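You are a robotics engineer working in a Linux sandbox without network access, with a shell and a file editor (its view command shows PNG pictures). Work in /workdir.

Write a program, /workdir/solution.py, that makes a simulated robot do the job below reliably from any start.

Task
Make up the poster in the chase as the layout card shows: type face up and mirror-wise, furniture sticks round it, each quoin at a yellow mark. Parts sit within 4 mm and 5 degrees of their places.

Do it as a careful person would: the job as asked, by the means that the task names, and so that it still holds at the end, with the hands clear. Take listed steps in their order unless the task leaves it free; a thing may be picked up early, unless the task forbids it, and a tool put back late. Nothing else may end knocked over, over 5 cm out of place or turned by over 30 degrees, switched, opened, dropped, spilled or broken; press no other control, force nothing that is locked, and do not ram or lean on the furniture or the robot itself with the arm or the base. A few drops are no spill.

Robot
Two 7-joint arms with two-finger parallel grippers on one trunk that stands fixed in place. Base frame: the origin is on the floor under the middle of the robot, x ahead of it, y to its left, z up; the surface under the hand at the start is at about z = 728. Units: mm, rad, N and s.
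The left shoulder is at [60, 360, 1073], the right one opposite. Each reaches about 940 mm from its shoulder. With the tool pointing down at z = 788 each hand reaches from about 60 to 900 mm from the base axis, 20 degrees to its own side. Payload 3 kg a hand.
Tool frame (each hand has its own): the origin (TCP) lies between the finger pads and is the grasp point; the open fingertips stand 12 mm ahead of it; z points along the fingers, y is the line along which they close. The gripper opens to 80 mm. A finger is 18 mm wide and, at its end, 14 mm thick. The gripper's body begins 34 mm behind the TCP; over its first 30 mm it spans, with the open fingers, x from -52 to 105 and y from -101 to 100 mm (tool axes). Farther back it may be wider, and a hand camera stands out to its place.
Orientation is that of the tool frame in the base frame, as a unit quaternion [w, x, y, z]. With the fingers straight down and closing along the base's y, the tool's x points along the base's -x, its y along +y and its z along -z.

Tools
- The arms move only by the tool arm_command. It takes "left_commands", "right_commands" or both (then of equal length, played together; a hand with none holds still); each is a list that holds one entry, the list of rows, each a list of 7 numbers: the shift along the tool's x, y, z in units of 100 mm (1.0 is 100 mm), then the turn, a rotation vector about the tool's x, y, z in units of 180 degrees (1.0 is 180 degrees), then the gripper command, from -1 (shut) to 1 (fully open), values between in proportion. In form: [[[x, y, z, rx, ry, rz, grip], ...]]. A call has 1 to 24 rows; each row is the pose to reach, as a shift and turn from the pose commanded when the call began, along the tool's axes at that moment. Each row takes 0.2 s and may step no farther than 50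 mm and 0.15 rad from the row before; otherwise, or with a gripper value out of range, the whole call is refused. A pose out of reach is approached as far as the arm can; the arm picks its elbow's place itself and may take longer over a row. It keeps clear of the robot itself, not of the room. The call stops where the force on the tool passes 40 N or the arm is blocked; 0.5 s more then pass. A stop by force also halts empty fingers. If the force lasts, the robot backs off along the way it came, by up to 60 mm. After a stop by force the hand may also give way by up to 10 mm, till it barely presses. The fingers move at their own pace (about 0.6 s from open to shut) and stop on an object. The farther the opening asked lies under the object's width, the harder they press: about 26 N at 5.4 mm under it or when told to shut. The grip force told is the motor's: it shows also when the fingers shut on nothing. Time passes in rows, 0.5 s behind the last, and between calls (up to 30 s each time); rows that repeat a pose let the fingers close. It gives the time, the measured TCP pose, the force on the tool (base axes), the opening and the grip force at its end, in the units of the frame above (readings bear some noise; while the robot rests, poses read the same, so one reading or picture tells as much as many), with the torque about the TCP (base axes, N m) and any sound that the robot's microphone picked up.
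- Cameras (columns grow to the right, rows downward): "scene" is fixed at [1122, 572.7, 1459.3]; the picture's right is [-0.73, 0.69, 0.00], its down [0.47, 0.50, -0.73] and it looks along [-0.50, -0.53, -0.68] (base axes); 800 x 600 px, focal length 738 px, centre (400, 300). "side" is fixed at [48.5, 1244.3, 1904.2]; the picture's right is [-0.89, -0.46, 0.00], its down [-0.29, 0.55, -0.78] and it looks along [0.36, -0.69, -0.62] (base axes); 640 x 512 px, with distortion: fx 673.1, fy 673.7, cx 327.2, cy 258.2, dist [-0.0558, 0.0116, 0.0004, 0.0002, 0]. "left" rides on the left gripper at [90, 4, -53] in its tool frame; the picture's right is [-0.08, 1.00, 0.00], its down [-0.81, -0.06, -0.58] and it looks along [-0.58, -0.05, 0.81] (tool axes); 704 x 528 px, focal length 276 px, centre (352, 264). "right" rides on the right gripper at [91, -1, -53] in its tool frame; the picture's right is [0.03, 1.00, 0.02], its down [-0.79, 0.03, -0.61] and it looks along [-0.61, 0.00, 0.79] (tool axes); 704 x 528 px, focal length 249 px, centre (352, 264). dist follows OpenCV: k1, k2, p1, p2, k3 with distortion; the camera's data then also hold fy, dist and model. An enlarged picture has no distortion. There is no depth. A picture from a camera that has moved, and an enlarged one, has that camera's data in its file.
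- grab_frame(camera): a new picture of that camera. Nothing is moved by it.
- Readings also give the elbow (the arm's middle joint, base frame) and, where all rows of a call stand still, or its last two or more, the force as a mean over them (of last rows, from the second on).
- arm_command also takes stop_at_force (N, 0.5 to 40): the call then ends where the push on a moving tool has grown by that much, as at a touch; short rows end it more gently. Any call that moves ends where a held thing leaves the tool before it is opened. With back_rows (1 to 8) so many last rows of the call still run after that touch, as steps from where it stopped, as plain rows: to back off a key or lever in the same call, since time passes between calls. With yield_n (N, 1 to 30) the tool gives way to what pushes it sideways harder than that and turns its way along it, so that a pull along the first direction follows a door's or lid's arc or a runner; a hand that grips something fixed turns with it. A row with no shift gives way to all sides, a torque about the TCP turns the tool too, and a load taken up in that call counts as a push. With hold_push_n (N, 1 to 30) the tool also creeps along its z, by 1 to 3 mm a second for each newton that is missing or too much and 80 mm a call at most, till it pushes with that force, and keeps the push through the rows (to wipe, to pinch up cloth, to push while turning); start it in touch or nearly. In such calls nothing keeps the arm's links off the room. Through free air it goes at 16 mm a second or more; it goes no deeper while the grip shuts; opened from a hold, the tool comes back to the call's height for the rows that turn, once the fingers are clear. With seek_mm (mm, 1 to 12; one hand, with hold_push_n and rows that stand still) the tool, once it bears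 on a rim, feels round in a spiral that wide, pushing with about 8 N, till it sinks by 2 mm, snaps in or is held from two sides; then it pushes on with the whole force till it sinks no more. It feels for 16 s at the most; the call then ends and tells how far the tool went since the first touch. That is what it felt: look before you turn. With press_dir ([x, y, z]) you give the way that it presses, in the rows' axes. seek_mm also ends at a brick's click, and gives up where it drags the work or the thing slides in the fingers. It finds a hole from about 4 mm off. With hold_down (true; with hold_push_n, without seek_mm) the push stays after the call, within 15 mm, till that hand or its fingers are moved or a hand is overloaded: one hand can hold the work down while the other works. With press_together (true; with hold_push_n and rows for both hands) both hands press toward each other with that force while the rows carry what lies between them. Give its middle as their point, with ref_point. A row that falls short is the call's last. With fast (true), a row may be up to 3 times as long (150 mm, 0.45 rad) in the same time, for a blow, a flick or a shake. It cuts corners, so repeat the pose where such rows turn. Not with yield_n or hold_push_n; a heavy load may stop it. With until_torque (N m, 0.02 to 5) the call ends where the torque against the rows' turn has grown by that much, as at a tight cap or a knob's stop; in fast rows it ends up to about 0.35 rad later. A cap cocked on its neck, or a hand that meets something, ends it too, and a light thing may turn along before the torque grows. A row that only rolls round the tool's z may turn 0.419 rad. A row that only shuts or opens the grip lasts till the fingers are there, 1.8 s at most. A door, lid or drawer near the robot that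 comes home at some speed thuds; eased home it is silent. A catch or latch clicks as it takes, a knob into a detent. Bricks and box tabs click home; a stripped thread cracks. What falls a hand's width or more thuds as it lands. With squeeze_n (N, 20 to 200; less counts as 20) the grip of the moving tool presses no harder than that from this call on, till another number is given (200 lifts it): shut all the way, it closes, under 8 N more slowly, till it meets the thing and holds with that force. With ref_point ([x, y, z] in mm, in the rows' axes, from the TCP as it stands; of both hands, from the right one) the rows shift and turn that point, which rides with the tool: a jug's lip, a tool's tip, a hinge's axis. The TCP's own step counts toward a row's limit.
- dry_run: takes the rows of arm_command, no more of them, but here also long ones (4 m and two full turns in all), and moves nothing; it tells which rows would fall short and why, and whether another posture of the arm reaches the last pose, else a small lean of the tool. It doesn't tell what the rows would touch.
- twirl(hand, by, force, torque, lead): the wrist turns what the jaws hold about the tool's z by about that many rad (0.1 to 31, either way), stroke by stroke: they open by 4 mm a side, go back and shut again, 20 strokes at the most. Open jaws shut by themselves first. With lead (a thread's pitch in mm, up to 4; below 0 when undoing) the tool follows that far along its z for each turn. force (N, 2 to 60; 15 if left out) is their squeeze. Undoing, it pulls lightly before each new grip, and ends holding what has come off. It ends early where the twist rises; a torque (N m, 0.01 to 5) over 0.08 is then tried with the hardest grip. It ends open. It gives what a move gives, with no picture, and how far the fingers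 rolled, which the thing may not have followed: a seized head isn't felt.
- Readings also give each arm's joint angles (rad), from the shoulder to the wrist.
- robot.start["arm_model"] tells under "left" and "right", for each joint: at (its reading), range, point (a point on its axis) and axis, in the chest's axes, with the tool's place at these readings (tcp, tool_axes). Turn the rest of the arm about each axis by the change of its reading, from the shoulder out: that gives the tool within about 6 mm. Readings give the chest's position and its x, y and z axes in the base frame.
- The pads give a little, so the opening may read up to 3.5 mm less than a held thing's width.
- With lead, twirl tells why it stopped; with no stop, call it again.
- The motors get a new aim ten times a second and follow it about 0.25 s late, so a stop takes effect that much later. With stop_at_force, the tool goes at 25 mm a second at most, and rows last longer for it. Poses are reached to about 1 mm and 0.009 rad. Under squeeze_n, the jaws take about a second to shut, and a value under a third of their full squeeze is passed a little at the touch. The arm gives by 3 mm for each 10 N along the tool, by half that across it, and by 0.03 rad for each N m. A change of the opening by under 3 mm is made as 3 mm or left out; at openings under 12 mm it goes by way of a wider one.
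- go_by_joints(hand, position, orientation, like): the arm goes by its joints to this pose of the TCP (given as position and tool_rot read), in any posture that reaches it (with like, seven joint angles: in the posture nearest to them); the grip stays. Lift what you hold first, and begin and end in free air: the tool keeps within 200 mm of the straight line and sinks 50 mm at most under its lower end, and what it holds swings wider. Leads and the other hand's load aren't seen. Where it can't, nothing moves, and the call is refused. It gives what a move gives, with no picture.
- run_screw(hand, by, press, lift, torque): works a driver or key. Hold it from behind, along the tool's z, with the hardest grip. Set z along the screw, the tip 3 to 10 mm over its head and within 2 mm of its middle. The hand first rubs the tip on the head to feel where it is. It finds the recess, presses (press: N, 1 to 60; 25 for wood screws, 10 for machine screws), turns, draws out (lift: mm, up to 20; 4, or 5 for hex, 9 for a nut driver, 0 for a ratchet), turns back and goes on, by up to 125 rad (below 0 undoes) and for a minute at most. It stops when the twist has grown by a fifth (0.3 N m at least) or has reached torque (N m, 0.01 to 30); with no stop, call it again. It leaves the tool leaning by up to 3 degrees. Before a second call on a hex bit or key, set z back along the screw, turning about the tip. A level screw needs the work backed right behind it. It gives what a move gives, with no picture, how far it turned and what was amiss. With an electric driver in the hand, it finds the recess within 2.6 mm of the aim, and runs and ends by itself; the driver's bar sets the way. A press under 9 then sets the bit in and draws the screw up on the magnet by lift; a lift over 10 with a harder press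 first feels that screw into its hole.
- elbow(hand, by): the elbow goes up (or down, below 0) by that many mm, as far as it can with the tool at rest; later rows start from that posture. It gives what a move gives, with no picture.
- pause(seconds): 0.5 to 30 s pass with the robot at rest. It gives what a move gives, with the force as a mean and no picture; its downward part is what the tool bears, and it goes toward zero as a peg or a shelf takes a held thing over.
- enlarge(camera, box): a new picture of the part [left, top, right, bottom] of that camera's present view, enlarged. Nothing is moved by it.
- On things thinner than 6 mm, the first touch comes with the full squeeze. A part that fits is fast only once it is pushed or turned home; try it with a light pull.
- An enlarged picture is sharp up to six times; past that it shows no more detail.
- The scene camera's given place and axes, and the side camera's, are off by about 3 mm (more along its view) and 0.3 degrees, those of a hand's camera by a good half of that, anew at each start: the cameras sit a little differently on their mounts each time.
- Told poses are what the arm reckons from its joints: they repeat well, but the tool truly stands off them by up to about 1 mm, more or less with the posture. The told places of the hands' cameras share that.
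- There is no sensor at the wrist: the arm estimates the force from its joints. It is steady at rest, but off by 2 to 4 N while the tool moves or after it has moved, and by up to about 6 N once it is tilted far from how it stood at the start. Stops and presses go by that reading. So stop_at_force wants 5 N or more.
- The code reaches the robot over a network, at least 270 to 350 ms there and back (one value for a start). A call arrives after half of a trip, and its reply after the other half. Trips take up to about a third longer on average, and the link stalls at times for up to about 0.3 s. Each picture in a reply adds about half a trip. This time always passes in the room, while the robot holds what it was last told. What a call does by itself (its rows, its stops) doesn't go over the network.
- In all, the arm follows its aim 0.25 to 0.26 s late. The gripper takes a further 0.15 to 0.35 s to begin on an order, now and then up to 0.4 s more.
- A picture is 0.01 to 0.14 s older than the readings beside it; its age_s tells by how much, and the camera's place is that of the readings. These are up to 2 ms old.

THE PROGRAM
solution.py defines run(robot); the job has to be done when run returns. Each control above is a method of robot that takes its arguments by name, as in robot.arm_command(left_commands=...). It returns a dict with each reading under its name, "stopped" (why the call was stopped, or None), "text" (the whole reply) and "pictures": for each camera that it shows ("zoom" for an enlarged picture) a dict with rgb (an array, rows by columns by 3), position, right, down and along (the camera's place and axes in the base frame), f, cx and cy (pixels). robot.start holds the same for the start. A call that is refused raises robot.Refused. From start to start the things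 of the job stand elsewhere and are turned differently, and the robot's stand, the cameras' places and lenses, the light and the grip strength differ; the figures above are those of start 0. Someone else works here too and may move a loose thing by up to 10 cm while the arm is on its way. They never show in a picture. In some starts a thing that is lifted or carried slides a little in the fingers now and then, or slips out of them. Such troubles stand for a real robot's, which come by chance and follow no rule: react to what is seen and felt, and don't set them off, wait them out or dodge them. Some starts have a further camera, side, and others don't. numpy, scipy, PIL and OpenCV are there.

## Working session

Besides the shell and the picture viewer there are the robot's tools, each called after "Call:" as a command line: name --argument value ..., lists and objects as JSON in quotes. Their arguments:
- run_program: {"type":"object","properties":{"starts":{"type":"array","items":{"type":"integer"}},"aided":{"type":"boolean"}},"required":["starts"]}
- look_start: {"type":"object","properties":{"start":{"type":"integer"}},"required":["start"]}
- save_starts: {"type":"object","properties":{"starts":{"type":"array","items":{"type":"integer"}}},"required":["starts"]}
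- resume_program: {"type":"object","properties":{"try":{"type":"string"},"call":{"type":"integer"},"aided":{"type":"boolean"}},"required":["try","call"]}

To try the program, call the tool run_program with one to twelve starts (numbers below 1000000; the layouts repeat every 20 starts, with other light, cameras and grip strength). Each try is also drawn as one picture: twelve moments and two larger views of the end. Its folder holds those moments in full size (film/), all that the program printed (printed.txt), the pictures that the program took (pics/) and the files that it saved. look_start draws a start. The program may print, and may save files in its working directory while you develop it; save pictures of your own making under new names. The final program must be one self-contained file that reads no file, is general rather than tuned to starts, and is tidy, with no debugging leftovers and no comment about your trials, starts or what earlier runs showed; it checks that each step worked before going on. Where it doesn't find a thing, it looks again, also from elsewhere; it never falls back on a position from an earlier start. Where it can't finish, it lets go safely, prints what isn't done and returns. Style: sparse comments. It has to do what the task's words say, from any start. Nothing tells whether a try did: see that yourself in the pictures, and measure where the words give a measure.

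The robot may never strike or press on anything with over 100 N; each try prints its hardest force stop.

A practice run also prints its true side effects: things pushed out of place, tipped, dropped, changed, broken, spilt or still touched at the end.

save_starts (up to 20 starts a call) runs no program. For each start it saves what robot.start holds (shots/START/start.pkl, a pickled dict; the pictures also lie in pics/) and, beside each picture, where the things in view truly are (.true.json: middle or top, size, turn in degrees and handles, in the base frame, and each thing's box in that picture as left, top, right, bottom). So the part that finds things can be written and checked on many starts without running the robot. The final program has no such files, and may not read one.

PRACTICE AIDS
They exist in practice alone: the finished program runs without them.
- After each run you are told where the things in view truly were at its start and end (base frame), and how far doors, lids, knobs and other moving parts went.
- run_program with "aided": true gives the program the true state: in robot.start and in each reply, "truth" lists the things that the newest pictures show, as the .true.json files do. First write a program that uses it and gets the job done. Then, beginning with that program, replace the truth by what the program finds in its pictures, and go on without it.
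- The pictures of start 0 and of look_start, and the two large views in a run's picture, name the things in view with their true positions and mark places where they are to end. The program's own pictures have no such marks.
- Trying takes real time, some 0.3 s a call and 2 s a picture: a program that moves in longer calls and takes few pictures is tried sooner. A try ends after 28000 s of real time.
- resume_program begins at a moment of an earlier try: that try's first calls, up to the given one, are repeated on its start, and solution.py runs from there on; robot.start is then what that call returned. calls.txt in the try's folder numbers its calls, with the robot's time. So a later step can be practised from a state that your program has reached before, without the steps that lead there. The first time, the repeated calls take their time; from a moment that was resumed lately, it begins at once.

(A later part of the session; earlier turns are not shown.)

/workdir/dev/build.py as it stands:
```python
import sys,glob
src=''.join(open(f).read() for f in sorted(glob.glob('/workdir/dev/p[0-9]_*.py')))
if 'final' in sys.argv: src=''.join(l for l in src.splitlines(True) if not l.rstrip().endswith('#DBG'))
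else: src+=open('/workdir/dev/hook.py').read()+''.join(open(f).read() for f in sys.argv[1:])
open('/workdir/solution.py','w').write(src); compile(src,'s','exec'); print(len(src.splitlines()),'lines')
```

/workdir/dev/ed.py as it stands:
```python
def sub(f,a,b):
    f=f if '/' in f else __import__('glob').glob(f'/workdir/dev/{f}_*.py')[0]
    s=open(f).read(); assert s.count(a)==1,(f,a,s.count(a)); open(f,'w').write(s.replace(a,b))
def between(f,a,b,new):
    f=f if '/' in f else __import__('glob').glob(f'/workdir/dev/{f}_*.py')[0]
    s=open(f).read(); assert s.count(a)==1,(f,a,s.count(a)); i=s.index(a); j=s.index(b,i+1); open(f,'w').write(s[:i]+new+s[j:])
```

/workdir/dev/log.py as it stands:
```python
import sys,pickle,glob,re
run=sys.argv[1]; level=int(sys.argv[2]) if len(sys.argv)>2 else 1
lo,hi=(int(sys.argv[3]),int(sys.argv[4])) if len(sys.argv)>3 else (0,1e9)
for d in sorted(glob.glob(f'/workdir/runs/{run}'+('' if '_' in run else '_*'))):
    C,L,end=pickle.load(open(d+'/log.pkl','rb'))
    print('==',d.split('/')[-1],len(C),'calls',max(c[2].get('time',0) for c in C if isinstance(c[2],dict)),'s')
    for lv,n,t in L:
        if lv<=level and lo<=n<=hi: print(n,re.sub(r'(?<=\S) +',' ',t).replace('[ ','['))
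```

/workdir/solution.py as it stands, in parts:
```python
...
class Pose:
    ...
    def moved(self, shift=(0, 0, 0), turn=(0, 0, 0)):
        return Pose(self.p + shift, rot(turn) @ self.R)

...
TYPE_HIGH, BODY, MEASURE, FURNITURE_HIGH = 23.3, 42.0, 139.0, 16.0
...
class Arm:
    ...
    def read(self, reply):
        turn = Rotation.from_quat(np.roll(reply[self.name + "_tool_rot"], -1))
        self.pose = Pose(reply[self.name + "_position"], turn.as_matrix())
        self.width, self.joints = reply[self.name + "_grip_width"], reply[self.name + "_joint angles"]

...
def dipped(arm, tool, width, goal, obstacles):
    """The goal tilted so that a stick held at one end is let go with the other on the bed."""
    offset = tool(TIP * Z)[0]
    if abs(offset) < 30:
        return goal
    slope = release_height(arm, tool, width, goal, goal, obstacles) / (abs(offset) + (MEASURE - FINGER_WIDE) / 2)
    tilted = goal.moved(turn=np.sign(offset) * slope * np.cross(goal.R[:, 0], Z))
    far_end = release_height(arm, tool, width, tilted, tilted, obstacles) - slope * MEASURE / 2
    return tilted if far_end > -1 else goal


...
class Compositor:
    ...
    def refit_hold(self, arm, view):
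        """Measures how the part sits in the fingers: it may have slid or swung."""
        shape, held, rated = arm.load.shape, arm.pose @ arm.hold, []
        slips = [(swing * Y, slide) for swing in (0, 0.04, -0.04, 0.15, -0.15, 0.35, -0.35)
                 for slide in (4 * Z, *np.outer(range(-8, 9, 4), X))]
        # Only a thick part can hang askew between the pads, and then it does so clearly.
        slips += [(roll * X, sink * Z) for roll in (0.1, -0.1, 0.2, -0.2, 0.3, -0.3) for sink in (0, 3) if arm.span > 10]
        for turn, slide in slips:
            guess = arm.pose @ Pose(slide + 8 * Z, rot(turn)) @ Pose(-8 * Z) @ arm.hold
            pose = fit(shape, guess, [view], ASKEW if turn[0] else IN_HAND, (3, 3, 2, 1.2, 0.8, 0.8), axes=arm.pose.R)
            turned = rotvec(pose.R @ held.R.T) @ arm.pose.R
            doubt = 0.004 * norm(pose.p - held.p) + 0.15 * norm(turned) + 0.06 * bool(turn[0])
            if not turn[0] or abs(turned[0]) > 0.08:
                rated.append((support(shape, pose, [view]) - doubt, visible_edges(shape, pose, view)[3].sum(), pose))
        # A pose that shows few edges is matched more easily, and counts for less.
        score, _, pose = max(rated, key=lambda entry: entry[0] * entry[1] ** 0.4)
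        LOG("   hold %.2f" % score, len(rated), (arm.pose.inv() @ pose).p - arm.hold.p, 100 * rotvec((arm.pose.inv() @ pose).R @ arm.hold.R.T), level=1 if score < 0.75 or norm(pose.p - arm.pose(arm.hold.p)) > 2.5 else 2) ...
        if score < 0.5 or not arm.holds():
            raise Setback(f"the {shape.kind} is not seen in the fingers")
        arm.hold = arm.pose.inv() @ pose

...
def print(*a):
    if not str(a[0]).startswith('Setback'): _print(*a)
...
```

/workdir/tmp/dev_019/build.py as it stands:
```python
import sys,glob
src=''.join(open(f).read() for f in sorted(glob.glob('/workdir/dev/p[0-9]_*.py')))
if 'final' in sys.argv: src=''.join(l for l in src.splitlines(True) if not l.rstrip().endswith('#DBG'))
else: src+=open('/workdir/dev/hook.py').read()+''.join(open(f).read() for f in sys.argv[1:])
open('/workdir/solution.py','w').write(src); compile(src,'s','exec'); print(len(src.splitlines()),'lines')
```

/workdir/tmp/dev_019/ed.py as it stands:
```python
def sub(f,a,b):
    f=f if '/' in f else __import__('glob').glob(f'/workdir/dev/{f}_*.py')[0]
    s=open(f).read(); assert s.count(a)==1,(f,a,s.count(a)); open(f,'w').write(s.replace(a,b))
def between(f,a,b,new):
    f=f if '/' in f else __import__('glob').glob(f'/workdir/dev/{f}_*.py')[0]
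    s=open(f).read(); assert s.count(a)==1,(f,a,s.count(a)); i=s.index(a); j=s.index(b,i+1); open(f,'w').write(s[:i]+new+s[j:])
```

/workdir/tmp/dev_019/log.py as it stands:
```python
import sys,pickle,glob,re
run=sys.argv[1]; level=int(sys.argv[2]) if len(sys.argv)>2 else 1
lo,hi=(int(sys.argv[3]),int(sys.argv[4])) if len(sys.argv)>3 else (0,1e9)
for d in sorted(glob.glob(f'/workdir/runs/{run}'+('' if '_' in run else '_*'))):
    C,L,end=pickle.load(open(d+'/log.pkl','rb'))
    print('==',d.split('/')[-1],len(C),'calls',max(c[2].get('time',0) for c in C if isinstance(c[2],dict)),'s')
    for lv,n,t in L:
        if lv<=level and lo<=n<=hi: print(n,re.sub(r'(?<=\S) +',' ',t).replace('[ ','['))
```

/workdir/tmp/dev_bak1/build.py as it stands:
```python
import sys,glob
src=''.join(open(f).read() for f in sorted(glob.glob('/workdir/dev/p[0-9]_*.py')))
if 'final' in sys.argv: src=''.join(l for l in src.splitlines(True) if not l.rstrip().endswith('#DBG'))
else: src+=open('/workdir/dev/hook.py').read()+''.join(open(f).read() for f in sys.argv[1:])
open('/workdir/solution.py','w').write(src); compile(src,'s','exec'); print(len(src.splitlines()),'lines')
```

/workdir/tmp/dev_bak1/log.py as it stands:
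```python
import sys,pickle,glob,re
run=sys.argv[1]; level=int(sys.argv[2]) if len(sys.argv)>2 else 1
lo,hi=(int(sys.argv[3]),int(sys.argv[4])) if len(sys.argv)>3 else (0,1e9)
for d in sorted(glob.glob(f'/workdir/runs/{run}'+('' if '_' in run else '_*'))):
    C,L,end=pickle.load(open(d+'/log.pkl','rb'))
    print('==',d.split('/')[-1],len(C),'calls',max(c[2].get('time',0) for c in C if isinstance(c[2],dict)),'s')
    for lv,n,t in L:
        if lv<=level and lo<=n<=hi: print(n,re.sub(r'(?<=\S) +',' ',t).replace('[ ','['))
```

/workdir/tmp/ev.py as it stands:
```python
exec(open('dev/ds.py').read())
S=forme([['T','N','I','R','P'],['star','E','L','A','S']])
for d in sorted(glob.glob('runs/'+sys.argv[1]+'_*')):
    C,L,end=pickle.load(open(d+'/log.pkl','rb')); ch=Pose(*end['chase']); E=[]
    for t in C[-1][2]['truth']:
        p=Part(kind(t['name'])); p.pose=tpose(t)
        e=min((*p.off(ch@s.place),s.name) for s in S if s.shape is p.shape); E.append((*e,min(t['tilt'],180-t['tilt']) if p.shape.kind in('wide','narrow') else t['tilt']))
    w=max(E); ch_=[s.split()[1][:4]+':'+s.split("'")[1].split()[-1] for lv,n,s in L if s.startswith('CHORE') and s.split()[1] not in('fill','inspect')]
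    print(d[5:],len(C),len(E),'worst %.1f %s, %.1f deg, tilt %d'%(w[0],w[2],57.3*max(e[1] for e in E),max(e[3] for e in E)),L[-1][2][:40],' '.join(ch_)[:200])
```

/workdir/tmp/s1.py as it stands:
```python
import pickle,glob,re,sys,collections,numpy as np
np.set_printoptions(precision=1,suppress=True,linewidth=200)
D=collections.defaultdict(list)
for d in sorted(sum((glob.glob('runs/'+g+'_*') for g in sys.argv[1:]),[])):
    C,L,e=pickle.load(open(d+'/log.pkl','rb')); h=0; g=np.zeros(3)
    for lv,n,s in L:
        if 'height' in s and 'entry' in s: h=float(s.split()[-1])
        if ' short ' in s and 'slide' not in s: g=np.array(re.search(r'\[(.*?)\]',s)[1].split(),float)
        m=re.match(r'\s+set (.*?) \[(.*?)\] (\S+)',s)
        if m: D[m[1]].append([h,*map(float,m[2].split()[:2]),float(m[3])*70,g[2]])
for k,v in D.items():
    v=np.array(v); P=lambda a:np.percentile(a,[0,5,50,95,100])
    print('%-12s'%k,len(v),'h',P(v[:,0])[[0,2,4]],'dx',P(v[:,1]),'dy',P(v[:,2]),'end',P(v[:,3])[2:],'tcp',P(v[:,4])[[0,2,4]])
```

Call:
run_program --starts '[77,80,81,82,83,84,85,86,89,92,95,99]' --aided true

```text
start 77: the program ran to its end; ended at 896 s after 390 calls; force stops 0; side effects: none; picture: runs/027_start77/film.png
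truly, at the start (base frame, mm): wide furniture stick middle [760.0, -219.0, 731.0], turned -70.0 degrees; wide furniture stick middle [501.0, -211.0, 731.0], turned 84.0 degrees; poster letter t middle [555.0, 383.0, 734.0], turned -163.0 degrees; poster letter n middle [755.0, -85.0, 734.0], turned 175.0 degrees; poster letter i middle [693.0, 193.0, 734.0], turned 106.0 degrees; poster letter r middle [711.0, 251.0, 734.0], turned -171.0 degrees; poster letter p middle [436.0, 213.0, 734.0], turned -114.0 degrees; star ornament middle [460.0, -133.0, 734.0], turned 72.0 degrees; poster letter e middle [571.0, 226.0, 734.0], turned -94.0 degrees; poster letter l middle [541.0, 168.0, 734.0], turned 116.0 degrees; poster letter a middle [450.0, 400.0, 734.0], turned 155.0 degrees; poster letter s middle [561.0, -383.0, 734.0], turned -139.0 degrees; thick brass rule middle [577.0, -207.0, 734.0], turned 101.0 degrees; narrow furniture stick middle [647.0, -188.0, 731.0], turned -66.0 degrees; narrow furniture stick middle [695.0, -224.0, 731.0], turned 111.0 degrees; poster quoin middle [432.0, 85.0, 731.0], turned -51.0 degrees
truly, at the end (base frame, mm): wide furniture stick middle [672.0, 27.0, 737.0], turned 96.0 degrees; wide furniture stick middle [604.0, 101.0, 737.0], turned -174.0 degrees; poster letter t middle [634.0, 79.0, 740.0], turned -84.0 degrees; poster letter n middle [638.0, 48.0, 740.0], turned -84.0 degrees; poster letter i middle [640.0, 24.0, 740.0], turned 96.0 degrees; poster letter r middle [643.0, 0.0, 740.0], turned -84.0 degrees; poster letter p middle [646.0, -30.0, 740.0], turned -84.0 degrees; star ornament middle [586.0, 76.0, 740.0], turned -84.0 degrees; poster letter e middle [589.0, 51.0, 740.0], turned -84.0 degrees; poster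 letter l middle [592.0, 24.0, 740.0], turned -84.0 degrees; poster letter a middle [595.0, -5.0, 740.0], turned -84.0 degrees; poster letter s middle [598.0, -36.0, 740.0], turned -84.0 degrees; thick brass rule middle [616.0, 21.0, 740.0], turned 96.0 degrees; narrow furniture stick middle [565.0, 16.0, 737.0], turned 96.0 degrees; narrow furniture stick middle [619.0, -55.0, 737.0], turned 6.0 degrees; poster quoin middle [550.0, 13.0, 737.0], turned 96.0 degrees
The forme is made up.

start 80: the program ran to its end; ended at 945 s after 437 calls; force stops 0; side effects: none; picture: runs/027_start80/film.png
truly, at the start (base frame, mm): wide furniture stick middle [829.0, -285.0, 743.0], turned -96.0 degrees; wide furniture stick middle [682.0, -183.0, 743.0], turned -89.0 degrees; poster letter t middle [615.0, 319.0, 746.0], turned -101.0 degrees; poster letter n middle [615.0, 209.0, 746.0], turned -94.0 degrees; poster letter i middle [502.0, -61.0, 746.0], turned 21.0 degrees; poster letter r middle [556.0, 260.0, 746.0], turned -157.0 degrees; poster letter p middle [539.0, 318.0, 746.0], turned -78.0 degrees; star ornament middle [530.0, 396.0, 746.0], turned 92.0 degrees; poster letter e middle [611.0, 382.0, 746.0], turned 76.0 degrees; poster letter l middle [700.0, 202.0, 746.0], turned -54.0 degrees; poster letter a middle [718.0, 279.0, 746.0], turned 94.0 degrees; poster letter s middle [495.0, 217.0, 746.0], turned 13.0 degrees; thick brass rule middle [633.0, -180.0, 746.0], turned 100.0 degrees; narrow furniture stick middle [670.0, -313.0, 743.0], turned -152.0 degrees; narrow furniture stick middle [574.0, -201.0, 743.0], turned -86.0 degrees; poster quoin middle [713.0, 401.0, 743.0], turned -10.0 degrees
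truly, at the end (base frame, mm): wide furniture stick middle [722.0, 48.0, 749.0], turned 94.0 degrees; wide furniture stick middle [658.0, 124.0, 749.0], turned -176.0 degrees; poster letter t middle [687.0, 101.0, 752.0], turned -86.0 degrees; poster letter n middle [689.0, 70.0, 752.0], turned -86.0 degrees; poster letter i middle [691.0, 46.0, 752.0], turned 94.0 degrees; poster letter r middle [692.0, 22.0, 752.0], turned -86.0 degrees; poster letter p middle [694.0, -8.0, 752.0], turned -86.0 degrees; star ornament middle [639.0, 101.0, 752.0], turned -86.0 degrees; poster letter e middle [641.0, 75.0, 752.0], turned -86.0 degrees; poster letter l middle [643.0, 49.0, 752.0], turned -86.0 degrees; poster letter a middle [645.0, 19.0, 752.0], turned -86.0 degrees; poster letter s middle [647.0, -12.0, 752.0], turned -86.0 degrees; thick brass rule middle [667.0, 45.0, 752.0], turned -86.0 degrees; narrow furniture stick middle [666.0, -32.0, 749.0], turned -176.0 degrees; narrow furniture stick middle [616.0, 41.0, 749.0], turned 94.0 degrees; poster quoin middle [669.0, -47.0, 749.0], turned -176.0 degrees
The forme is made up.

start 81: the program ran to its end; ended at 853 s after 390 calls; force stops 0; side effects: none; picture: runs/027_start81/film.png
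truly, at the start (base frame, mm): wide furniture stick middle [678.0, -263.0, 738.0], turned 153.0 degrees; wide furniture stick middle [667.0, -180.0, 738.0], turned 159.0 degrees; poster letter t middle [517.0, 246.0, 742.0], turned 110.0 degrees; poster letter n middle [663.0, 184.0, 742.0], turned -152.0 degrees; poster letter i middle [676.0, 246.0, 742.0], turned 28.0 degrees; poster letter r middle [440.0, -164.0, 742.0], turned -110.0 degrees; poster letter p middle [427.0, 311.0, 742.0], turned 74.0 degrees; star ornament middle [627.0, 250.0, 742.0], turned 7.0 degrees; poster letter e middle [501.0, 175.0, 742.0], turned 69.0 degrees; poster letter l middle [425.0, 181.0, 742.0], turned 82.0 degrees; poster letter a middle [562.0, 167.0, 742.0], turned 3.0 degrees; poster letter s middle [500.0, 313.0, 742.0], turned -20.0 degrees; thick brass rule middle [576.0, -265.0, 742.0], turned -85.0 degrees; narrow furniture stick middle [521.0, -291.0, 738.0], turned -91.0 degrees; narrow furniture stick middle [473.0, -231.0, 738.0], turned -104.0 degrees; poster quoin middle [582.0, 358.0, 739.0], turned -12.0 degrees
truly, at the end (base frame, mm): wide furniture stick middle [578.0, 82.0, 744.0], turned 178.0 degrees; wide furniture stick middle [635.0, 0.0, 744.0], turned -92.0 degrees; poster letter t middle [606.0, 56.0, 748.0], turned -92.0 degrees; poster letter n middle [605.0, 25.0, 748.0], turned -92.0 degrees; poster letter i middle [604.0, 1.0, 748.0], turned 88.0 degrees; poster letter r middle [603.0, -23.0, 748.0], turned -92.0 degrees; poster letter p middle [601.0, -53.0, 748.0], turned -92.0 degrees; star ornament middle [558.0, 61.0, 748.0], turned -92.0 degrees; poster letter e middle [557.0, 35.0, 748.0], turned -92.0 degrees; poster letter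 l middle [556.0, 9.0, 748.0], turned -92.0 degrees; poster letter a middle [555.0, -21.0, 748.0], turned -92.0 degrees; poster letter s middle [553.0, -52.0, 748.0], turned -93.0 degrees; thick brass rule middle [580.0, 2.0, 748.0], turned 88.0 degrees; narrow furniture stick middle [571.0, -74.0, 744.0], turned 177.0 degrees; narrow furniture stick middle [528.0, 4.0, 744.0], turned -93.0 degrees; poster quoin middle [570.0, -89.0, 745.0], turned 177.0 degrees
The forme is made up.

start 82: the program ran to its end; ended at 787 s after 365 calls; force stops 0; side effects: none; picture: runs/027_start82/film.png
truly, at the start (base frame, mm): wide furniture stick middle [520.0, -302.0, 737.0], turned -94.0 degrees; wide furniture stick middle [605.0, -319.0, 737.0], turned -131.0 degrees; poster letter t middle [775.0, -133.0, 741.0], turned -63.0 degrees; poster letter n middle [481.0, 4.0, 741.0], turned 47.0 degrees; poster letter i middle [474.0, 108.0, 741.0], turned -71.0 degrees; poster letter r middle [704.0, 173.0, 741.0], turned 106.0 degrees; poster letter p middle [598.0, 271.0, 741.0], turned 172.0 degrees; star ornament middle [680.0, 61.0, 741.0], turned 160.0 degrees; poster letter e middle [595.0, 58.0, 741.0], turned -108.0 degrees; poster letter l middle [786.0, -59.0, 741.0], turned -43.0 degrees; poster letter a middle [556.0, 122.0, 741.0], turned 96.0 degrees; poster letter s middle [694.0, 235.0, 741.0], turned -94.0 degrees; thick brass rule middle [695.0, -321.0, 741.0], turned 88.0 degrees; narrow furniture stick middle [802.0, -283.0, 737.0], turned -128.0 degrees; narrow furniture stick middle [606.0, -461.0, 737.0], turned -1.0 degrees; poster quoin middle [488.0, -103.0, 738.0], turned 99.0 degrees
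truly, at the end (base frame, mm): wide furniture stick middle [630.0, -13.0, 743.0], turned 2.0 degrees; wide furniture stick middle [693.0, -90.0, 743.0], turned -88.0 degrees; poster letter t middle [659.0, -37.0, 747.0], turned -88.0 degrees; poster letter n middle [660.0, -68.0, 747.0], turned -88.0 degrees; poster letter i middle [661.0, -92.0, 747.0], turned -88.0 degrees; poster letter r middle [662.0, -115.0, 747.0], turned -88.0 degrees; poster letter p middle [663.0, -146.0, 747.0], turned -88.0 degrees; star ornament middle [611.0, -36.0, 747.0], turned -88.0 degrees; poster letter e middle [612.0, -61.0, 747.0], turned -88.0 degrees; poster letter l middle [613.0, -88.0, 747.0], turned -88.0 degrees; poster letter a middle [614.0, -117.0, 747.0], turned -88.0 degrees; poster letter s middle [615.0, -148.0, 747.0], turned -88.0 degrees; thick brass rule middle [637.0, -92.0, 747.0], turned 92.0 degrees; narrow furniture stick middle [634.0, -169.0, 743.0], turned -178.0 degrees; narrow furniture stick middle [586.0, -94.0, 743.0], turned 92.0 degrees; poster quoin middle [636.0, -184.0, 744.0], turned -177.0 degrees
The forme is made up.

start 83: the program ran to its end; ended at 854 s after 393 calls; force stops 0; side effects: none; picture: runs/027_start83/film.png
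truly, at the start (base frame, mm): wide furniture stick middle [682.0, -274.0, 739.0], turned -79.0 degrees; wide furniture stick middle [633.0, -344.0, 739.0], turned -96.0 degrees; poster letter t middle [534.0, 92.0, 742.0], turned 92.0 degrees; poster letter n middle [406.0, 201.0, 742.0], turned 156.0 degrees; poster letter i middle [654.0, 179.0, 742.0], turned -111.0 degrees; poster letter r middle [513.0, 205.0, 742.0], turned -33.0 degrees; poster letter p middle [433.0, 11.0, 742.0], turned -16.0 degrees; star ornament middle [560.0, 294.0, 742.0], turned 108.0 degrees; poster letter e middle [518.0, 347.0, 742.0], turned -67.0 degrees; poster letter l middle [419.0, 310.0, 742.0], turned 102.0 degrees; poster letter a middle [643.0, 104.0, 742.0], turned 52.0 degrees; poster letter s middle [424.0, -146.0, 742.0], turned -122.0 degrees; thick brass rule middle [591.0, -280.0, 742.0], turned -119.0 degrees; narrow furniture stick middle [748.0, -375.0, 739.0], turned -97.0 degrees; narrow furniture stick middle [461.0, -320.0, 739.0], turned -96.0 degrees; poster quoin middle [425.0, 113.0, 739.0], turned -33.0 degrees
truly, at the end (base frame, mm): wide furniture stick middle [629.0, -64.0, 745.0], turned -90.0 degrees; wide furniture stick middle [570.0, 17.0, 745.0], turned 180.0 degrees; poster letter t middle [598.0, -9.0, 748.0], turned -90.0 degrees; poster letter n middle [598.0, -40.0, 748.0], turned -90.0 degrees; poster letter i middle [597.0, -64.0, 748.0], turned 90.0 degrees; poster letter r middle [597.0, -88.0, 748.0], turned -90.0 degrees; poster letter p middle [597.0, -118.0, 748.0], turned -90.0 degrees; star ornament middle [550.0, -6.0, 748.0], turned -90.0 degrees; poster letter e middle [550.0, -31.0, 748.0], turned -90.0 degrees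; poster letter l middle [549.0, -58.0, 748.0], turned -90.0 degrees; poster letter a middle [549.0, -87.0, 748.0], turned -90.0 degrees; poster letter s middle [549.0, -118.0, 748.0], turned -90.0 degrees; thick brass rule middle [573.0, -64.0, 748.0], turned -90.0 degrees; narrow furniture stick middle [567.0, -140.0, 745.0], turned 179.0 degrees; narrow furniture stick middle [522.0, -63.0, 745.0], turned -90.0 degrees; poster quoin middle [567.0, -155.0, 745.0], turned 179.0 degrees
The forme is made up.

start 84: the program ran to its end; ended at 899 s after 400 calls; force stops 0; side effects: none; picture: runs/027_start84/film.png
truly, at the start (base frame, mm): wide furniture stick middle [756.0, -233.0, 745.0], turned -92.0 degrees; wide furniture stick middle [556.0, -285.0, 745.0], turned 105.0 degrees; poster letter t middle [796.0, 24.0, 749.0], turned -163.0 degrees; poster letter n middle [566.0, 307.0, 749.0], turned 95.0 degrees; poster letter i middle [579.0, 200.0, 749.0], turned -125.0 degrees; poster letter r middle [671.0, 239.0, 749.0], turned 126.0 degrees; poster letter p middle [502.0, 424.0, 749.0], turned -71.0 degrees; star ornament middle [462.0, 281.0, 749.0], turned -99.0 degrees; poster letter e middle [484.0, 202.0, 749.0], turned -147.0 degrees; poster letter l middle [467.0, -276.0, 749.0], turned 78.0 degrees; poster letter a middle [774.0, 272.0, 749.0], turned 150.0 degrees; poster letter s middle [500.0, -193.0, 749.0], turned 177.0 degrees; thick brass rule middle [697.0, -360.0, 749.0], turned 19.0 degrees; narrow furniture stick middle [606.0, -244.0, 745.0], turned -97.0 degrees; narrow furniture stick middle [686.0, -193.0, 745.0], turned -100.0 degrees; poster quoin middle [671.0, 415.0, 746.0], turned -90.0 degrees
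truly, at the end (base frame, mm): wide furniture stick middle [639.0, 49.0, 751.0], turned 111.0 degrees; wide furniture stick middle [554.0, 103.0, 751.0], turned -159.0 degrees; poster letter t middle [590.0, 89.0, 755.0], turned -69.0 degrees; poster letter n middle [601.0, 60.0, 755.0], turned -69.0 degrees; poster letter i middle [609.0, 37.0, 755.0], turned -69.0 degrees; poster letter r middle [618.0, 16.0, 755.0], turned -69.0 degrees; poster letter p middle [628.0, -13.0, 755.0], turned -69.0 degrees; star ornament middle [544.0, 75.0, 755.0], turned -69.0 degrees; poster letter e middle [553.0, 51.0, 755.0], turned -69.0 degrees; poster letter l middle [562.0, 26.0, 755.0], turned -69.0 degrees; poster letter a middle [573.0, -1.0, 755.0], turned -69.0 degrees; poster letter s middle [584.0, -30.0, 755.0], turned -69.0 degrees; thick brass rule middle [587.0, 29.0, 755.0], turned 111.0 degrees; narrow furniture stick middle [538.0, 11.0, 751.0], turned -69.0 degrees; narrow furniture stick middle [608.0, -44.0, 751.0], turned -159.0 degrees; poster quoin middle [615.0, -58.0, 752.0], turned 21.0 degrees
The forme is made up.

start 85: the program ran to its end; ended at 805 s after 370 calls; force stops 0; side effects: none; picture: runs/027_start85/film.png
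truly, at the start (base frame, mm): wide furniture stick middle [612.0, -258.0, 744.0], turned 110.0 degrees; wide furniture stick middle [563.0, -309.0, 744.0], turned 91.0 degrees; poster letter t middle [640.0, 208.0, 748.0], turned 76.0 degrees; poster letter n middle [783.0, 262.0, 748.0], turned -41.0 degrees; poster letter i middle [521.0, 266.0, 748.0], turned 86.0 degrees; poster letter r middle [602.0, 288.0, 748.0], turned 32.0 degrees; poster letter p middle [750.0, 178.0, 748.0], turned -2.0 degrees; star ornament middle [442.0, -241.0, 748.0], turned 20.0 degrees; poster letter e middle [519.0, 422.0, 748.0], turned -126.0 degrees; poster letter l middle [438.0, 326.0, 748.0], turned 114.0 degrees; poster letter a middle [452.0, -164.0, 748.0], turned 66.0 degrees; poster letter s middle [436.0, 234.0, 748.0], turned -92.0 degrees; thick brass rule middle [770.0, 1.0, 748.0], turned -62.0 degrees; narrow furniture stick middle [755.0, -164.0, 744.0], turned 90.0 degrees; narrow furniture stick middle [691.0, -256.0, 744.0], turned 82.0 degrees; poster quoin middle [488.0, 358.0, 745.0], turned 159.0 degrees
truly, at the end (base frame, mm): wide furniture stick middle [658.0, -6.0, 750.0], turned 104.0 degrees; wide furniture stick middle [580.0, 58.0, 750.0], turned -166.0 degrees; poster letter t middle [614.0, 41.0, 754.0], turned -76.0 degrees; poster letter n middle [621.0, 10.0, 754.0], turned -76.0 degrees; poster letter i middle [627.0, -13.0, 754.0], turned -76.0 degrees; poster letter r middle [633.0, -36.0, 754.0], turned -76.0 degrees; poster letter p middle [640.0, -66.0, 754.0], turned -76.0 degrees; star ornament middle [567.0, 31.0, 754.0], turned -76.0 degrees; poster letter e middle [573.0, 7.0, 754.0], turned -76.0 degrees; poster letter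 l middle [579.0, -19.0, 754.0], turned -76.0 degrees; poster letter a middle [586.0, -48.0, 754.0], turned -76.0 degrees; poster letter s middle [594.0, -78.0, 754.0], turned -76.0 degrees; thick brass rule middle [604.0, -19.0, 754.0], turned -76.0 degrees; narrow furniture stick middle [617.0, -94.0, 750.0], turned 14.0 degrees; narrow furniture stick middle [554.0, -31.0, 750.0], turned 104.0 degrees; poster quoin middle [540.0, -34.0, 751.0], turned -77.0 degrees
The forme is made up.

start 86: the program ran to its end; ended at 827 s after 379 calls; force stops 0; side effects: none; picture: runs/027_start86/film.png
truly, at the start (base frame, mm): wide furniture stick middle [702.0, -196.0, 734.0], turned -80.0 degrees; wide furniture stick middle [591.0, -244.0, 734.0], turned -88.0 degrees; poster letter t middle [559.0, 224.0, 738.0], turned -60.0 degrees; poster letter n middle [541.0, 423.0, 738.0], turned 96.0 degrees; poster letter i middle [776.0, 261.0, 738.0], turned -94.0 degrees; poster letter r middle [849.0, 292.0, 738.0], turned -162.0 degrees; poster letter p middle [680.0, 325.0, 738.0], turned 87.0 degrees; star ornament middle [634.0, 427.0, 738.0], turned -146.0 degrees; poster letter e middle [630.0, 203.0, 738.0], turned 0.0 degrees; poster letter l middle [432.0, 197.0, 738.0], turned -13.0 degrees; poster letter a middle [690.0, 229.0, 738.0], turned -132.0 degrees; poster letter s middle [406.0, -218.0, 738.0], turned -34.0 degrees; thick brass rule middle [496.0, -178.0, 738.0], turned 92.0 degrees; narrow furniture stick middle [551.0, -193.0, 734.0], turned -98.0 degrees; narrow furniture stick middle [633.0, -168.0, 734.0], turned 101.0 degrees; poster quoin middle [387.0, -49.0, 735.0], turned -136.0 degrees
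truly, at the end (base frame, mm): wide furniture stick middle [650.0, 36.0, 740.0], turned -94.0 degrees; wide furniture stick middle [596.0, 121.0, 740.0], turned 176.0 degrees; poster letter t middle [623.0, 94.0, 744.0], turned -94.0 degrees; poster letter n middle [621.0, 63.0, 744.0], turned -94.0 degrees; poster letter i middle [619.0, 39.0, 744.0], turned 86.0 degrees; poster letter r middle [617.0, 15.0, 744.0], turned -94.0 degrees; poster letter p middle [615.0, -15.0, 744.0], turned -94.0 degrees; star ornament middle [575.0, 100.0, 744.0], turned -94.0 degrees; poster letter e middle [573.0, 75.0, 744.0], turned -94.0 degrees; poster letter l middle [572.0, 48.0, 744.0], turned -94.0 degrees; poster letter a middle [569.0, 19.0, 744.0], turned -94.0 degrees; poster letter s middle [567.0, -12.0, 744.0], turned -94.0 degrees; thick brass rule middle [595.0, 41.0, 744.0], turned 86.0 degrees; narrow furniture stick middle [544.0, 45.0, 740.0], turned -94.0 degrees; narrow furniture stick middle [584.0, -35.0, 740.0], turned -4.0 degrees; poster quoin middle [584.0, -50.0, 741.0], turned -4.0 degrees
The forme is made up.

start 89: the program ran to its end; ended at 800 s after 375 calls; force stops 0; side effects: none; picture: runs/027_start89/film.png
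truly, at the start (base frame, mm): wide furniture stick middle [749.0, -246.0, 740.0], turned 76.0 degrees; wide furniture stick middle [590.0, -221.0, 740.0], turned 102.0 degrees; poster letter t middle [428.0, 267.0, 744.0], turned 170.0 degrees; poster letter n middle [432.0, 201.0, 744.0], turned -129.0 degrees; poster letter i middle [670.0, 329.0, 744.0], turned -144.0 degrees; poster letter r middle [601.0, 167.0, 744.0], turned 69.0 degrees; poster letter p middle [408.0, 431.0, 744.0], turned 136.0 degrees; star ornament middle [532.0, 152.0, 744.0], turned -179.0 degrees; poster letter e middle [737.0, 292.0, 744.0], turned -40.0 degrees; poster letter l middle [588.0, 312.0, 744.0], turned -30.0 degrees; poster letter a middle [438.0, -176.0, 744.0], turned 54.0 degrees; poster letter s middle [476.0, -256.0, 744.0], turned -107.0 degrees; thick brass rule middle [534.0, -244.0, 744.0], turned 105.0 degrees; narrow furniture stick middle [647.0, -272.0, 740.0], turned 85.0 degrees; narrow furniture stick middle [437.0, 26.0, 740.0], turned -60.0 degrees; poster quoin middle [524.0, 348.0, 741.0], turned -37.0 degrees
truly, at the end (base frame, mm): wide furniture stick middle [666.0, 6.0, 746.0], turned 94.0 degrees; wide furniture stick middle [601.0, 83.0, 746.0], turned 4.0 degrees; poster letter t middle [631.0, 59.0, 750.0], turned -86.0 degrees; poster letter n middle [633.0, 28.0, 750.0], turned -86.0 degrees; poster letter i middle [634.0, 4.0, 750.0], turned -86.0 degrees; poster letter r middle [636.0, -19.0, 750.0], turned -86.0 degrees; poster letter p middle [638.0, -50.0, 750.0], turned -86.0 degrees; star ornament middle [583.0, 59.0, 750.0], turned -86.0 degrees; poster letter e middle [584.0, 33.0, 750.0], turned -86.0 degrees; poster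 letter l middle [586.0, 7.0, 750.0], turned -86.0 degrees; poster letter a middle [588.0, -23.0, 750.0], turned -86.0 degrees; poster letter s middle [590.0, -53.0, 750.0], turned -86.0 degrees; thick brass rule middle [610.0, 3.0, 750.0], turned -86.0 degrees; narrow furniture stick middle [610.0, -73.0, 746.0], turned -176.0 degrees; narrow furniture stick middle [559.0, 0.0, 746.0], turned 94.0 degrees; poster quoin middle [544.0, -3.0, 747.0], turned 93.0 degrees
The forme is made up.

start 92: the program ran to its end; ended at 875 s after 403 calls; force stops 0; side effects: none; picture: runs/027_start92/film.png
truly, at the start (base frame, mm): wide furniture stick middle [771.0, -263.0, 735.0], turned -85.0 degrees; wide furniture stick middle [536.0, -292.0, 735.0], turned 101.0 degrees; poster letter t middle [463.0, 283.0, 739.0], turned 81.0 degrees; poster letter n middle [671.0, 320.0, 739.0], turned 7.0 degrees; poster letter i middle [460.0, -257.0, 739.0], turned -18.0 degrees; poster letter r middle [655.0, 205.0, 739.0], turned 175.0 degrees; poster letter p middle [581.0, 179.0, 739.0], turned -110.0 degrees; star ornament middle [442.0, -200.0, 739.0], turned 4.0 degrees; poster letter e middle [476.0, 197.0, 739.0], turned 3.0 degrees; poster letter l middle [491.0, 101.0, 739.0], turned -28.0 degrees; poster letter a middle [544.0, 341.0, 739.0], turned -86.0 degrees; poster letter s middle [652.0, 144.0, 739.0], turned 112.0 degrees; thick brass rule middle [640.0, -274.0, 739.0], turned -87.0 degrees; narrow furniture stick middle [678.0, -298.0, 735.0], turned 84.0 degrees; narrow furniture stick middle [571.0, -258.0, 735.0], turned -85.0 degrees; poster quoin middle [484.0, 1.0, 736.0], turned 90.0 degrees
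truly, at the end (base frame, mm): wide furniture stick middle [684.0, -28.0, 741.0], turned -89.0 degrees; wide furniture stick middle [622.0, 51.0, 741.0], turned 1.0 degrees; poster letter t middle [651.0, 27.0, 745.0], turned -89.0 degrees; poster letter n middle [652.0, -4.0, 745.0], turned -89.0 degrees; poster letter i middle [652.0, -29.0, 745.0], turned 91.0 degrees; poster letter r middle [653.0, -52.0, 745.0], turned -89.0 degrees; poster letter p middle [654.0, -83.0, 745.0], turned -89.0 degrees; star ornament middle [603.0, 28.0, 745.0], turned -89.0 degrees; poster letter e middle [604.0, 3.0, 745.0], turned -89.0 degrees; poster letter l middle [604.0, -24.0, 745.0], turned -89.0 degrees; poster letter a middle [605.0, -53.0, 745.0], turned -89.0 degrees; poster letter s middle [606.0, -84.0, 745.0], turned -89.0 degrees; thick brass rule middle [628.0, -29.0, 745.0], turned -89.0 degrees; narrow furniture stick middle [625.0, -105.0, 741.0], turned -179.0 degrees; narrow furniture stick middle [577.0, -30.0, 741.0], turned 92.0 degrees; poster quoin middle [626.0, -121.0, 742.0], turned -178.0 degrees
The forme is made up.

start 95: the program ran to its end; ended at 874 s after 421 calls; force stops 0; side effects: none; picture: runs/027_start95/film.png
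truly, at the start (base frame, mm): wide furniture stick middle [811.0, -91.0, 746.0], turned 123.0 degrees; wide furniture stick middle [558.0, -122.0, 746.0], turned 88.0 degrees; poster letter t middle [464.0, 310.0, 750.0], turned -162.0 degrees; poster letter n middle [643.0, 335.0, 750.0], turned 173.0 degrees; poster letter i middle [563.0, 309.0, 750.0], turned -84.0 degrees; poster letter r middle [506.0, 392.0, 750.0], turned 90.0 degrees; poster letter p middle [704.0, 508.0, 750.0], turned 152.0 degrees; star ornament middle [462.0, 476.0, 750.0], turned -101.0 degrees; poster letter e middle [404.0, 303.0, 750.0], turned -167.0 degrees; poster letter l middle [444.0, 173.0, 750.0], turned -178.0 degrees; poster letter a middle [400.0, 474.0, 750.0], turned 68.0 degrees; poster letter s middle [533.0, -246.0, 750.0], turned -54.0 degrees; thick brass rule middle [472.0, -100.0, 750.0], turned 74.0 degrees; narrow furniture stick middle [715.0, -130.0, 746.0], turned 96.0 degrees; narrow furniture stick middle [624.0, -129.0, 746.0], turned 110.0 degrees; poster quoin middle [416.0, 39.0, 746.0], turned 119.0 degrees
truly, at the end (base frame, mm): wide furniture stick middle [677.0, 144.0, 752.0], turned -77.0 degrees; wide furniture stick middle [601.0, 209.0, 752.0], turned 13.0 degrees; poster letter t middle [634.0, 191.0, 756.0], turned -77.0 degrees; poster letter n middle [641.0, 161.0, 756.0], turned -77.0 degrees; poster letter i middle [646.0, 137.0, 756.0], turned -77.0 degrees; poster letter r middle [651.0, 114.0, 756.0], turned -77.0 degrees; poster letter p middle [658.0, 84.0, 756.0], turned -77.0 degrees; star ornament middle [587.0, 183.0, 756.0], turned -77.0 degrees; poster letter e middle [592.0, 158.0, 756.0], turned -77.0 degrees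; poster letter l middle [598.0, 132.0, 756.0], turned -77.0 degrees; poster letter a middle [604.0, 103.0, 756.0], turned -77.0 degrees; poster letter s middle [611.0, 73.0, 756.0], turned -77.0 degrees; thick brass rule middle [623.0, 132.0, 756.0], turned 103.0 degrees; narrow furniture stick middle [634.0, 56.0, 752.0], turned 13.0 degrees; narrow furniture stick middle [572.0, 121.0, 752.0], turned -78.0 degrees; poster quoin middle [637.0, 42.0, 752.0], turned -167.0 degrees
The forme is made up.

start 99: the program ran to its end; ended at 860 s after 387 calls; force stops 0; side effects: none; picture: runs/027_start99/film.png
truly, at the start (base frame, mm): wide furniture stick middle [499.0, -336.0, 746.0], turned -91.0 degrees; wide furniture stick middle [629.0, -399.0, 746.0], turned -98.0 degrees; poster letter t middle [603.0, 106.0, 749.0], turned 110.0 degrees; poster letter n middle [660.0, 242.0, 749.0], turned -129.0 degrees; poster letter i middle [414.0, -380.0, 749.0], turned -3.0 degrees; poster letter r middle [516.0, 240.0, 749.0], turned 90.0 degrees; poster letter p middle [442.0, 252.0, 749.0], turned -106.0 degrees; star ornament middle [441.0, -187.0, 749.0], turned 62.0 degrees; poster letter e middle [644.0, 52.0, 749.0], turned 96.0 degrees; poster letter l middle [723.0, 102.0, 749.0], turned -30.0 degrees; poster letter a middle [490.0, 69.0, 749.0], turned 75.0 degrees; poster letter s middle [552.0, 163.0, 749.0], turned 26.0 degrees; thick brass rule middle [580.0, -391.0, 749.0], turned -109.0 degrees; narrow furniture stick middle [538.0, -397.0, 746.0], turned -105.0 degrees; narrow furniture stick middle [683.0, -425.0, 746.0], turned -77.0 degrees; poster quoin middle [461.0, 143.0, 746.0], turned 66.0 degrees
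truly, at the end (base frame, mm): wide furniture stick middle [512.0, -21.0, 752.0], turned -152.0 degrees; wide furniture stick middle [602.0, -64.0, 752.0], turned 118.0 degrees; poster letter t middle [549.0, -30.0, 755.0], turned -62.0 degrees; poster letter n middle [563.0, -57.0, 755.0], turned -62.0 degrees; poster letter i middle [575.0, -79.0, 755.0], turned 118.0 degrees; poster letter r middle [586.0, -100.0, 755.0], turned -62.0 degrees; poster letter p middle [600.0, -127.0, 755.0], turned -62.0 degrees; star ornament middle [505.0, -50.0, 755.0], turned -62.0 degrees; poster letter e middle [517.0, -72.0, 755.0], turned -62.0 degrees; poster letter l middle [529.0, -96.0, 755.0], turned -62.0 degrees; poster letter a middle [543.0, -122.0, 755.0], turned -62.0 degrees; poster letter s middle [557.0, -149.0, 755.0], turned -62.0 degrees; thick brass rule middle [553.0, -90.0, 755.0], turned 118.0 degrees; narrow furniture stick middle [508.0, -113.0, 752.0], turned -62.0 degrees; narrow furniture stick middle [584.0, -159.0, 752.0], turned 28.0 degrees; poster quoin middle [494.0, -122.0, 752.0], turned 118.0 degrees
The forme is made up.
```

```bash
cd /workdir; python3 tmp/ev.py 027; python3 tmp/s1.py 027 | tail -4
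```

```text
027_start77 391 16 worst 1.3 right stick, 0.2 deg, tilt 0 open [] hunt:I
027_start80 438 16 worst 2.3 foot stick, 0.2 deg, tilt 0 open [] hunt:I hunt:I nudg:stick nudg:stick
027_start81 391 16 worst 1.5 sort A, 0.6 deg, tilt 0 open [] hunt:P
027_start82 366 16 worst 1.6 foot stick, 0.6 deg, tilt 0 open [] 
027_start83 394 16 worst 2.0 foot stick, 0.5 deg, tilt 0 open [] nudg:S
027_start84 401 16 worst 1.7 right stick, 0.2 deg, tilt 0 open [] hunt:quoin nudg:stick
027_start85 371 16 worst 1.7 foot quoin, 0.8 deg, tilt 0 open [] 
027_start86 380 16 worst 1.9 sort L, 0.2 deg, tilt 0 open [] hunt:P
027_start89 376 16 worst 1.8 sort S, 0.7 deg, tilt 0 open [] 
027_start92 404 16 worst 2.0 right stick, 0.6 deg, tilt 0 open [] hunt:I nudg:stick
027_start95 422 16 worst 1.4 sort star, 0.6 deg, tilt 0 open [] lay_:right hunt:quoin
027_start99 388 16 worst 1.6 foot stick, 0.6 deg, tilt 0 open [] hunt:wide
foot stick   12 h [9.  9.4 9.8] dx [-1.   0.2  2.   2.8  2.8] dy [-1.7 -1.7 -0.7 -0.3 -0.3] end [0.2 0.7 0.8] tcp [13.2 13.2 13.2]
right stick  12 h [5.6 6.2 7.4] dx [1.1 1.2 1.5 1.8 1.9] dy [-1.6 -1.6 -1.5 -1.  -0.8] end [0.1 0.5 0.5] tcp [11.2 11.2 11.2]
foot quoin   12 h [ 9.5 11.1 12.2] dx [-1.2 -1.2 -0.2  1.   1.1] dy [-1.4 -1.4 -1.1 -0.4 -0.3] end [0.3 1.1 1.2] tcp [11.3 11.3 11.3]
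right quoin  12 h [10.4 10.9 18.5] dx [0.2 0.4 0.9 1.4 1.5] dy [-0.8 -0.6 -0.   0.5  0.5] end [0.2 0.6 0.6] tcp [11.3 11.3 15.8]
```

```bash
cd /workdir && for s in 80 83 84 92; do python3 dev/log.py 027_start$s 2 | grep -v "  chase \|gripped" | grep -B5 -A2 "CHORE nudge" | cut -c1-120; echo; done; python3 dev/log.py 027_start95 2 | grep -B3 -A2 "height 18"| cut -c1-120
```

```text
349 CHORE fill ['right stick'] 1
349 right stick right short 0.0 [55. 0. 11.2] [669. -313. 743.]
358    hold 0.91 43 [-0.73 -0.41 -1.24] [-0.14 -1.09 -0. ]
358    entry [3.75 0. -0. ] gap 1.1 height 6.6
366    set right stick [1.7 -1.58 0.51] 0.006
366 CHORE nudge ['foot stick', 'narrow'] 1
370    slide narrow [2.43 0.16 0. ] press 0 short -0.0 [0.02 -0.35 0. ]
374    refresh rule [0.69 0.69] 0.59 [-1.15 -0.36 0.76]
374 CHORE inspect [] 3
380    refresh rule [0.7 0.68] 0.50 [0.64 -0.12 0.77]
380 CHORE nudge ['foot stick', 'narrow'] 2
383    slide narrow [2. 0.13 0. ] press 0 short 0.3 [0.02 -0.35 0. ]
387 CHORE inspect [] 4

285    entry [3.5 -2. 0. ] gap 2.0 height 8.9
294    refresh S [0.43 0.44] 0.89 [-1.04 -4.7 0.33]
294    set sort S [5.4 -1.2 0.11] 0.037
294 SETBACK the sort S is not seen in its place
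294 CHORE inspect [] 2
301 CHORE nudge ['sort S', 'S'] 1
305    slide S [0.05 6.04 -0. ] press 0 short -0.1 [0. -0. 0.]
309 CHORE inspect [] 3

331 SETBACK the quoin has moved
332 CHORE hunt ['quoin'] 1
339    tumbled quoin [1.01 1.01 1.01 1.01]
339    found 1 ('1.01', array([727. , 467.57, 9.4 ]), array([0., -0., 1.]))
339 CHORE inspect [] 1
345 CHORE nudge ['foot stick', 'narrow'] 1
348    slide narrow [1.71 0.64 0. ] press 0 short -0.3 [0.12 -0.33 0. ]
352    refresh rule [0.72 0.55] 0.54 [-0.12 -0.07 0.6 ]

330 CHORE fill ['right stick'] 1
330 right stick right short 0.0 [-55. 0. 11.2] [678. -298. 736.]
340    hold 0.89 42 [-0.21 0.03 1.27] [-0.07 1.55 0.29]
340    entry [5. -0. 0.] gap 0.9 height 6.0
348    set right stick [1.42 -1.15 0.48] 0.001
348 CHORE nudge ['foot stick', 'narrow'] 1
352    slide narrow [2.28 0.05 0. ] press 0 short -0.1 [0.01 -0.35 0. ]
356    refresh rule [0.66 0.66] 0.55 [-0.62 0.52 0.52]
```

```bash
cd /workdir && python3 - <<'E'
exec(open('/workdir/dev/ed.py').read())
sub('p5',"""    tilted = goal.moved(turn=np.sign(offset) * slope * np.cross(goal.R[:, 0], Z))
""","""    rise = np.sign(offset) * slope * goal.R[:, 0]
    tilted = goal.moved(-FURNITURE_HIGH / 2 * rise, np.cross(rise, Z))
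""")
sub('p6',"""        slips += [(roll * X, sink * Z) for roll in (0.1, -0.1, 0.2, -0.2, 0.3, -0.3) for sink in (0, 3) if arm.span > 10]
""","""        if arm.span > 10:
            slips += [(roll * X, sink * Z) for roll in (0.1, -0.1, 0.2, -0.2, 0.3, -0.3) for sink in (0, 3)]
""")
E
python3 dev/build.py final; awk 'length>120{print FILENAME": "FNR": "$0}' solution.py; python3 -m pyflakes solution.py 2>&1 | head; grep -n "LOG\|DBG\|truth\|open(" solution.py; python3 - <<'E'
import ast,collections,re
src=open('/workdir/solution.py').read(); t=ast.parse(src)
words=collections.Counter(re.findall(r'[A-Za-z_]\w*',src))
for n in ast.walk(t):
    if isinstance(n,(ast.FunctionDef,ast.ClassDef)) and words[n.name]<2: print('unused def',n.name)
    if isinstance(n,ast.Name) and isinstance(n.ctx,ast.Store) and words[n.id]<2: print('unused',n.id)
    if isinstance(n,ast.Attribute) and isinstance(n.ctx,ast.Store) and words[n.attr]<2: print('unused attr',n.attr)
    if isinstance(n,ast.FunctionDef):
        loads={m.id for m in ast.walk(n) if isinstance(m,ast.Name) and isinstance(m.ctx,ast.Load)}
        st={m.id for m in ast.walk(n) if isinstance(m,ast.Name) and isinstance(m.ctx,ast.Store)}|{a.arg for a in n.args.args}
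        u=st-loads-{'_','self'}
        if u: print(n.name,u)
E
grep -n "#" solution.py | grep -v "# ----"
```

```text
1717 lines
solution.py: 1608:             if part.shape is slot.shape and np.less(part.off(place), (distance, angle)).all() and self.bench.stands(part):
python3.13: No module named pyflakes
unused def run
unused def __matmul__
unused def __call__
169:# Width of each sort and the outline of its face, seen from above; ";" starts a counter.
238:# Chase frame: origin on the bed in the inner corner at foot left, x to the right, y to the head.
257:# Card frame: origin on the table under the middle of its front edge. It leans back and shows the chase enlarged.
553:            # The arm's own error shifts each view a little; that shift is solved out.
663:            # Rows count from the robot's own aim, which is not told: it is estimated from the readings.
917:            # Lying flat is likelier than lying tilted, and a bare side is more easily matched than the face.
1064:                # A narrow stick that falls far may bounce onto its side.
1245:    # -- getting about
1303:    # -- the first look round
1380:    # -- handling one part
1417:        # Only a thick part can hang askew between the pads, and then it does so clearly.
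1427:        # A pose that shows few edges is matched more easily, and counts for less.
1477:            # Pressed across the line of the jaws, the part would swing in them.
1494:    # -- putting things right
1603:    # -- the forme
```

```bash
cd /workdir && grep -n "np.less(part.off(place)" -B8 -A6 dev/p6_job.py && cat dev/build.py
```

```text
384-                arm.move(arm.aim.moved((arm.home.p[2] - arm.aim.p[2]) * (Z - 0.2 * X)), step=22)
385-                arm.unwind()
386-
387-    # -- the forme
388-
389-    def occupant(self, slot, distance=3.2, angle=0.065):
390-        place = self.bench.chase @ slot.place
391-        for part in self.bench.known():
392:            if part.shape is slot.shape and np.less(part.off(place), (distance, angle)).all() and self.bench.stands(part):
393-                return part
394-        return None
395-
396-    def open_slots(self):
397-        return [slot for slot in self.slots if not self.occupant(slot)]
398-
import sys,glob
src=''.join(open(f).read() for f in sorted(glob.glob('/workdir/dev/p[0-9]_*.py')))
if 'final' in sys.argv: src=''.join(l for l in src.splitlines(True) if not l.rstrip().endswith('#DBG'))
else: src+=open('/workdir/dev/hook.py').read()+''.join(open(f).read() for f in sys.argv[1:])
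open('/workdir/solution.py','w').write(src); compile(src,'s','exec'); print(len(src.splitlines()),'lines')
```

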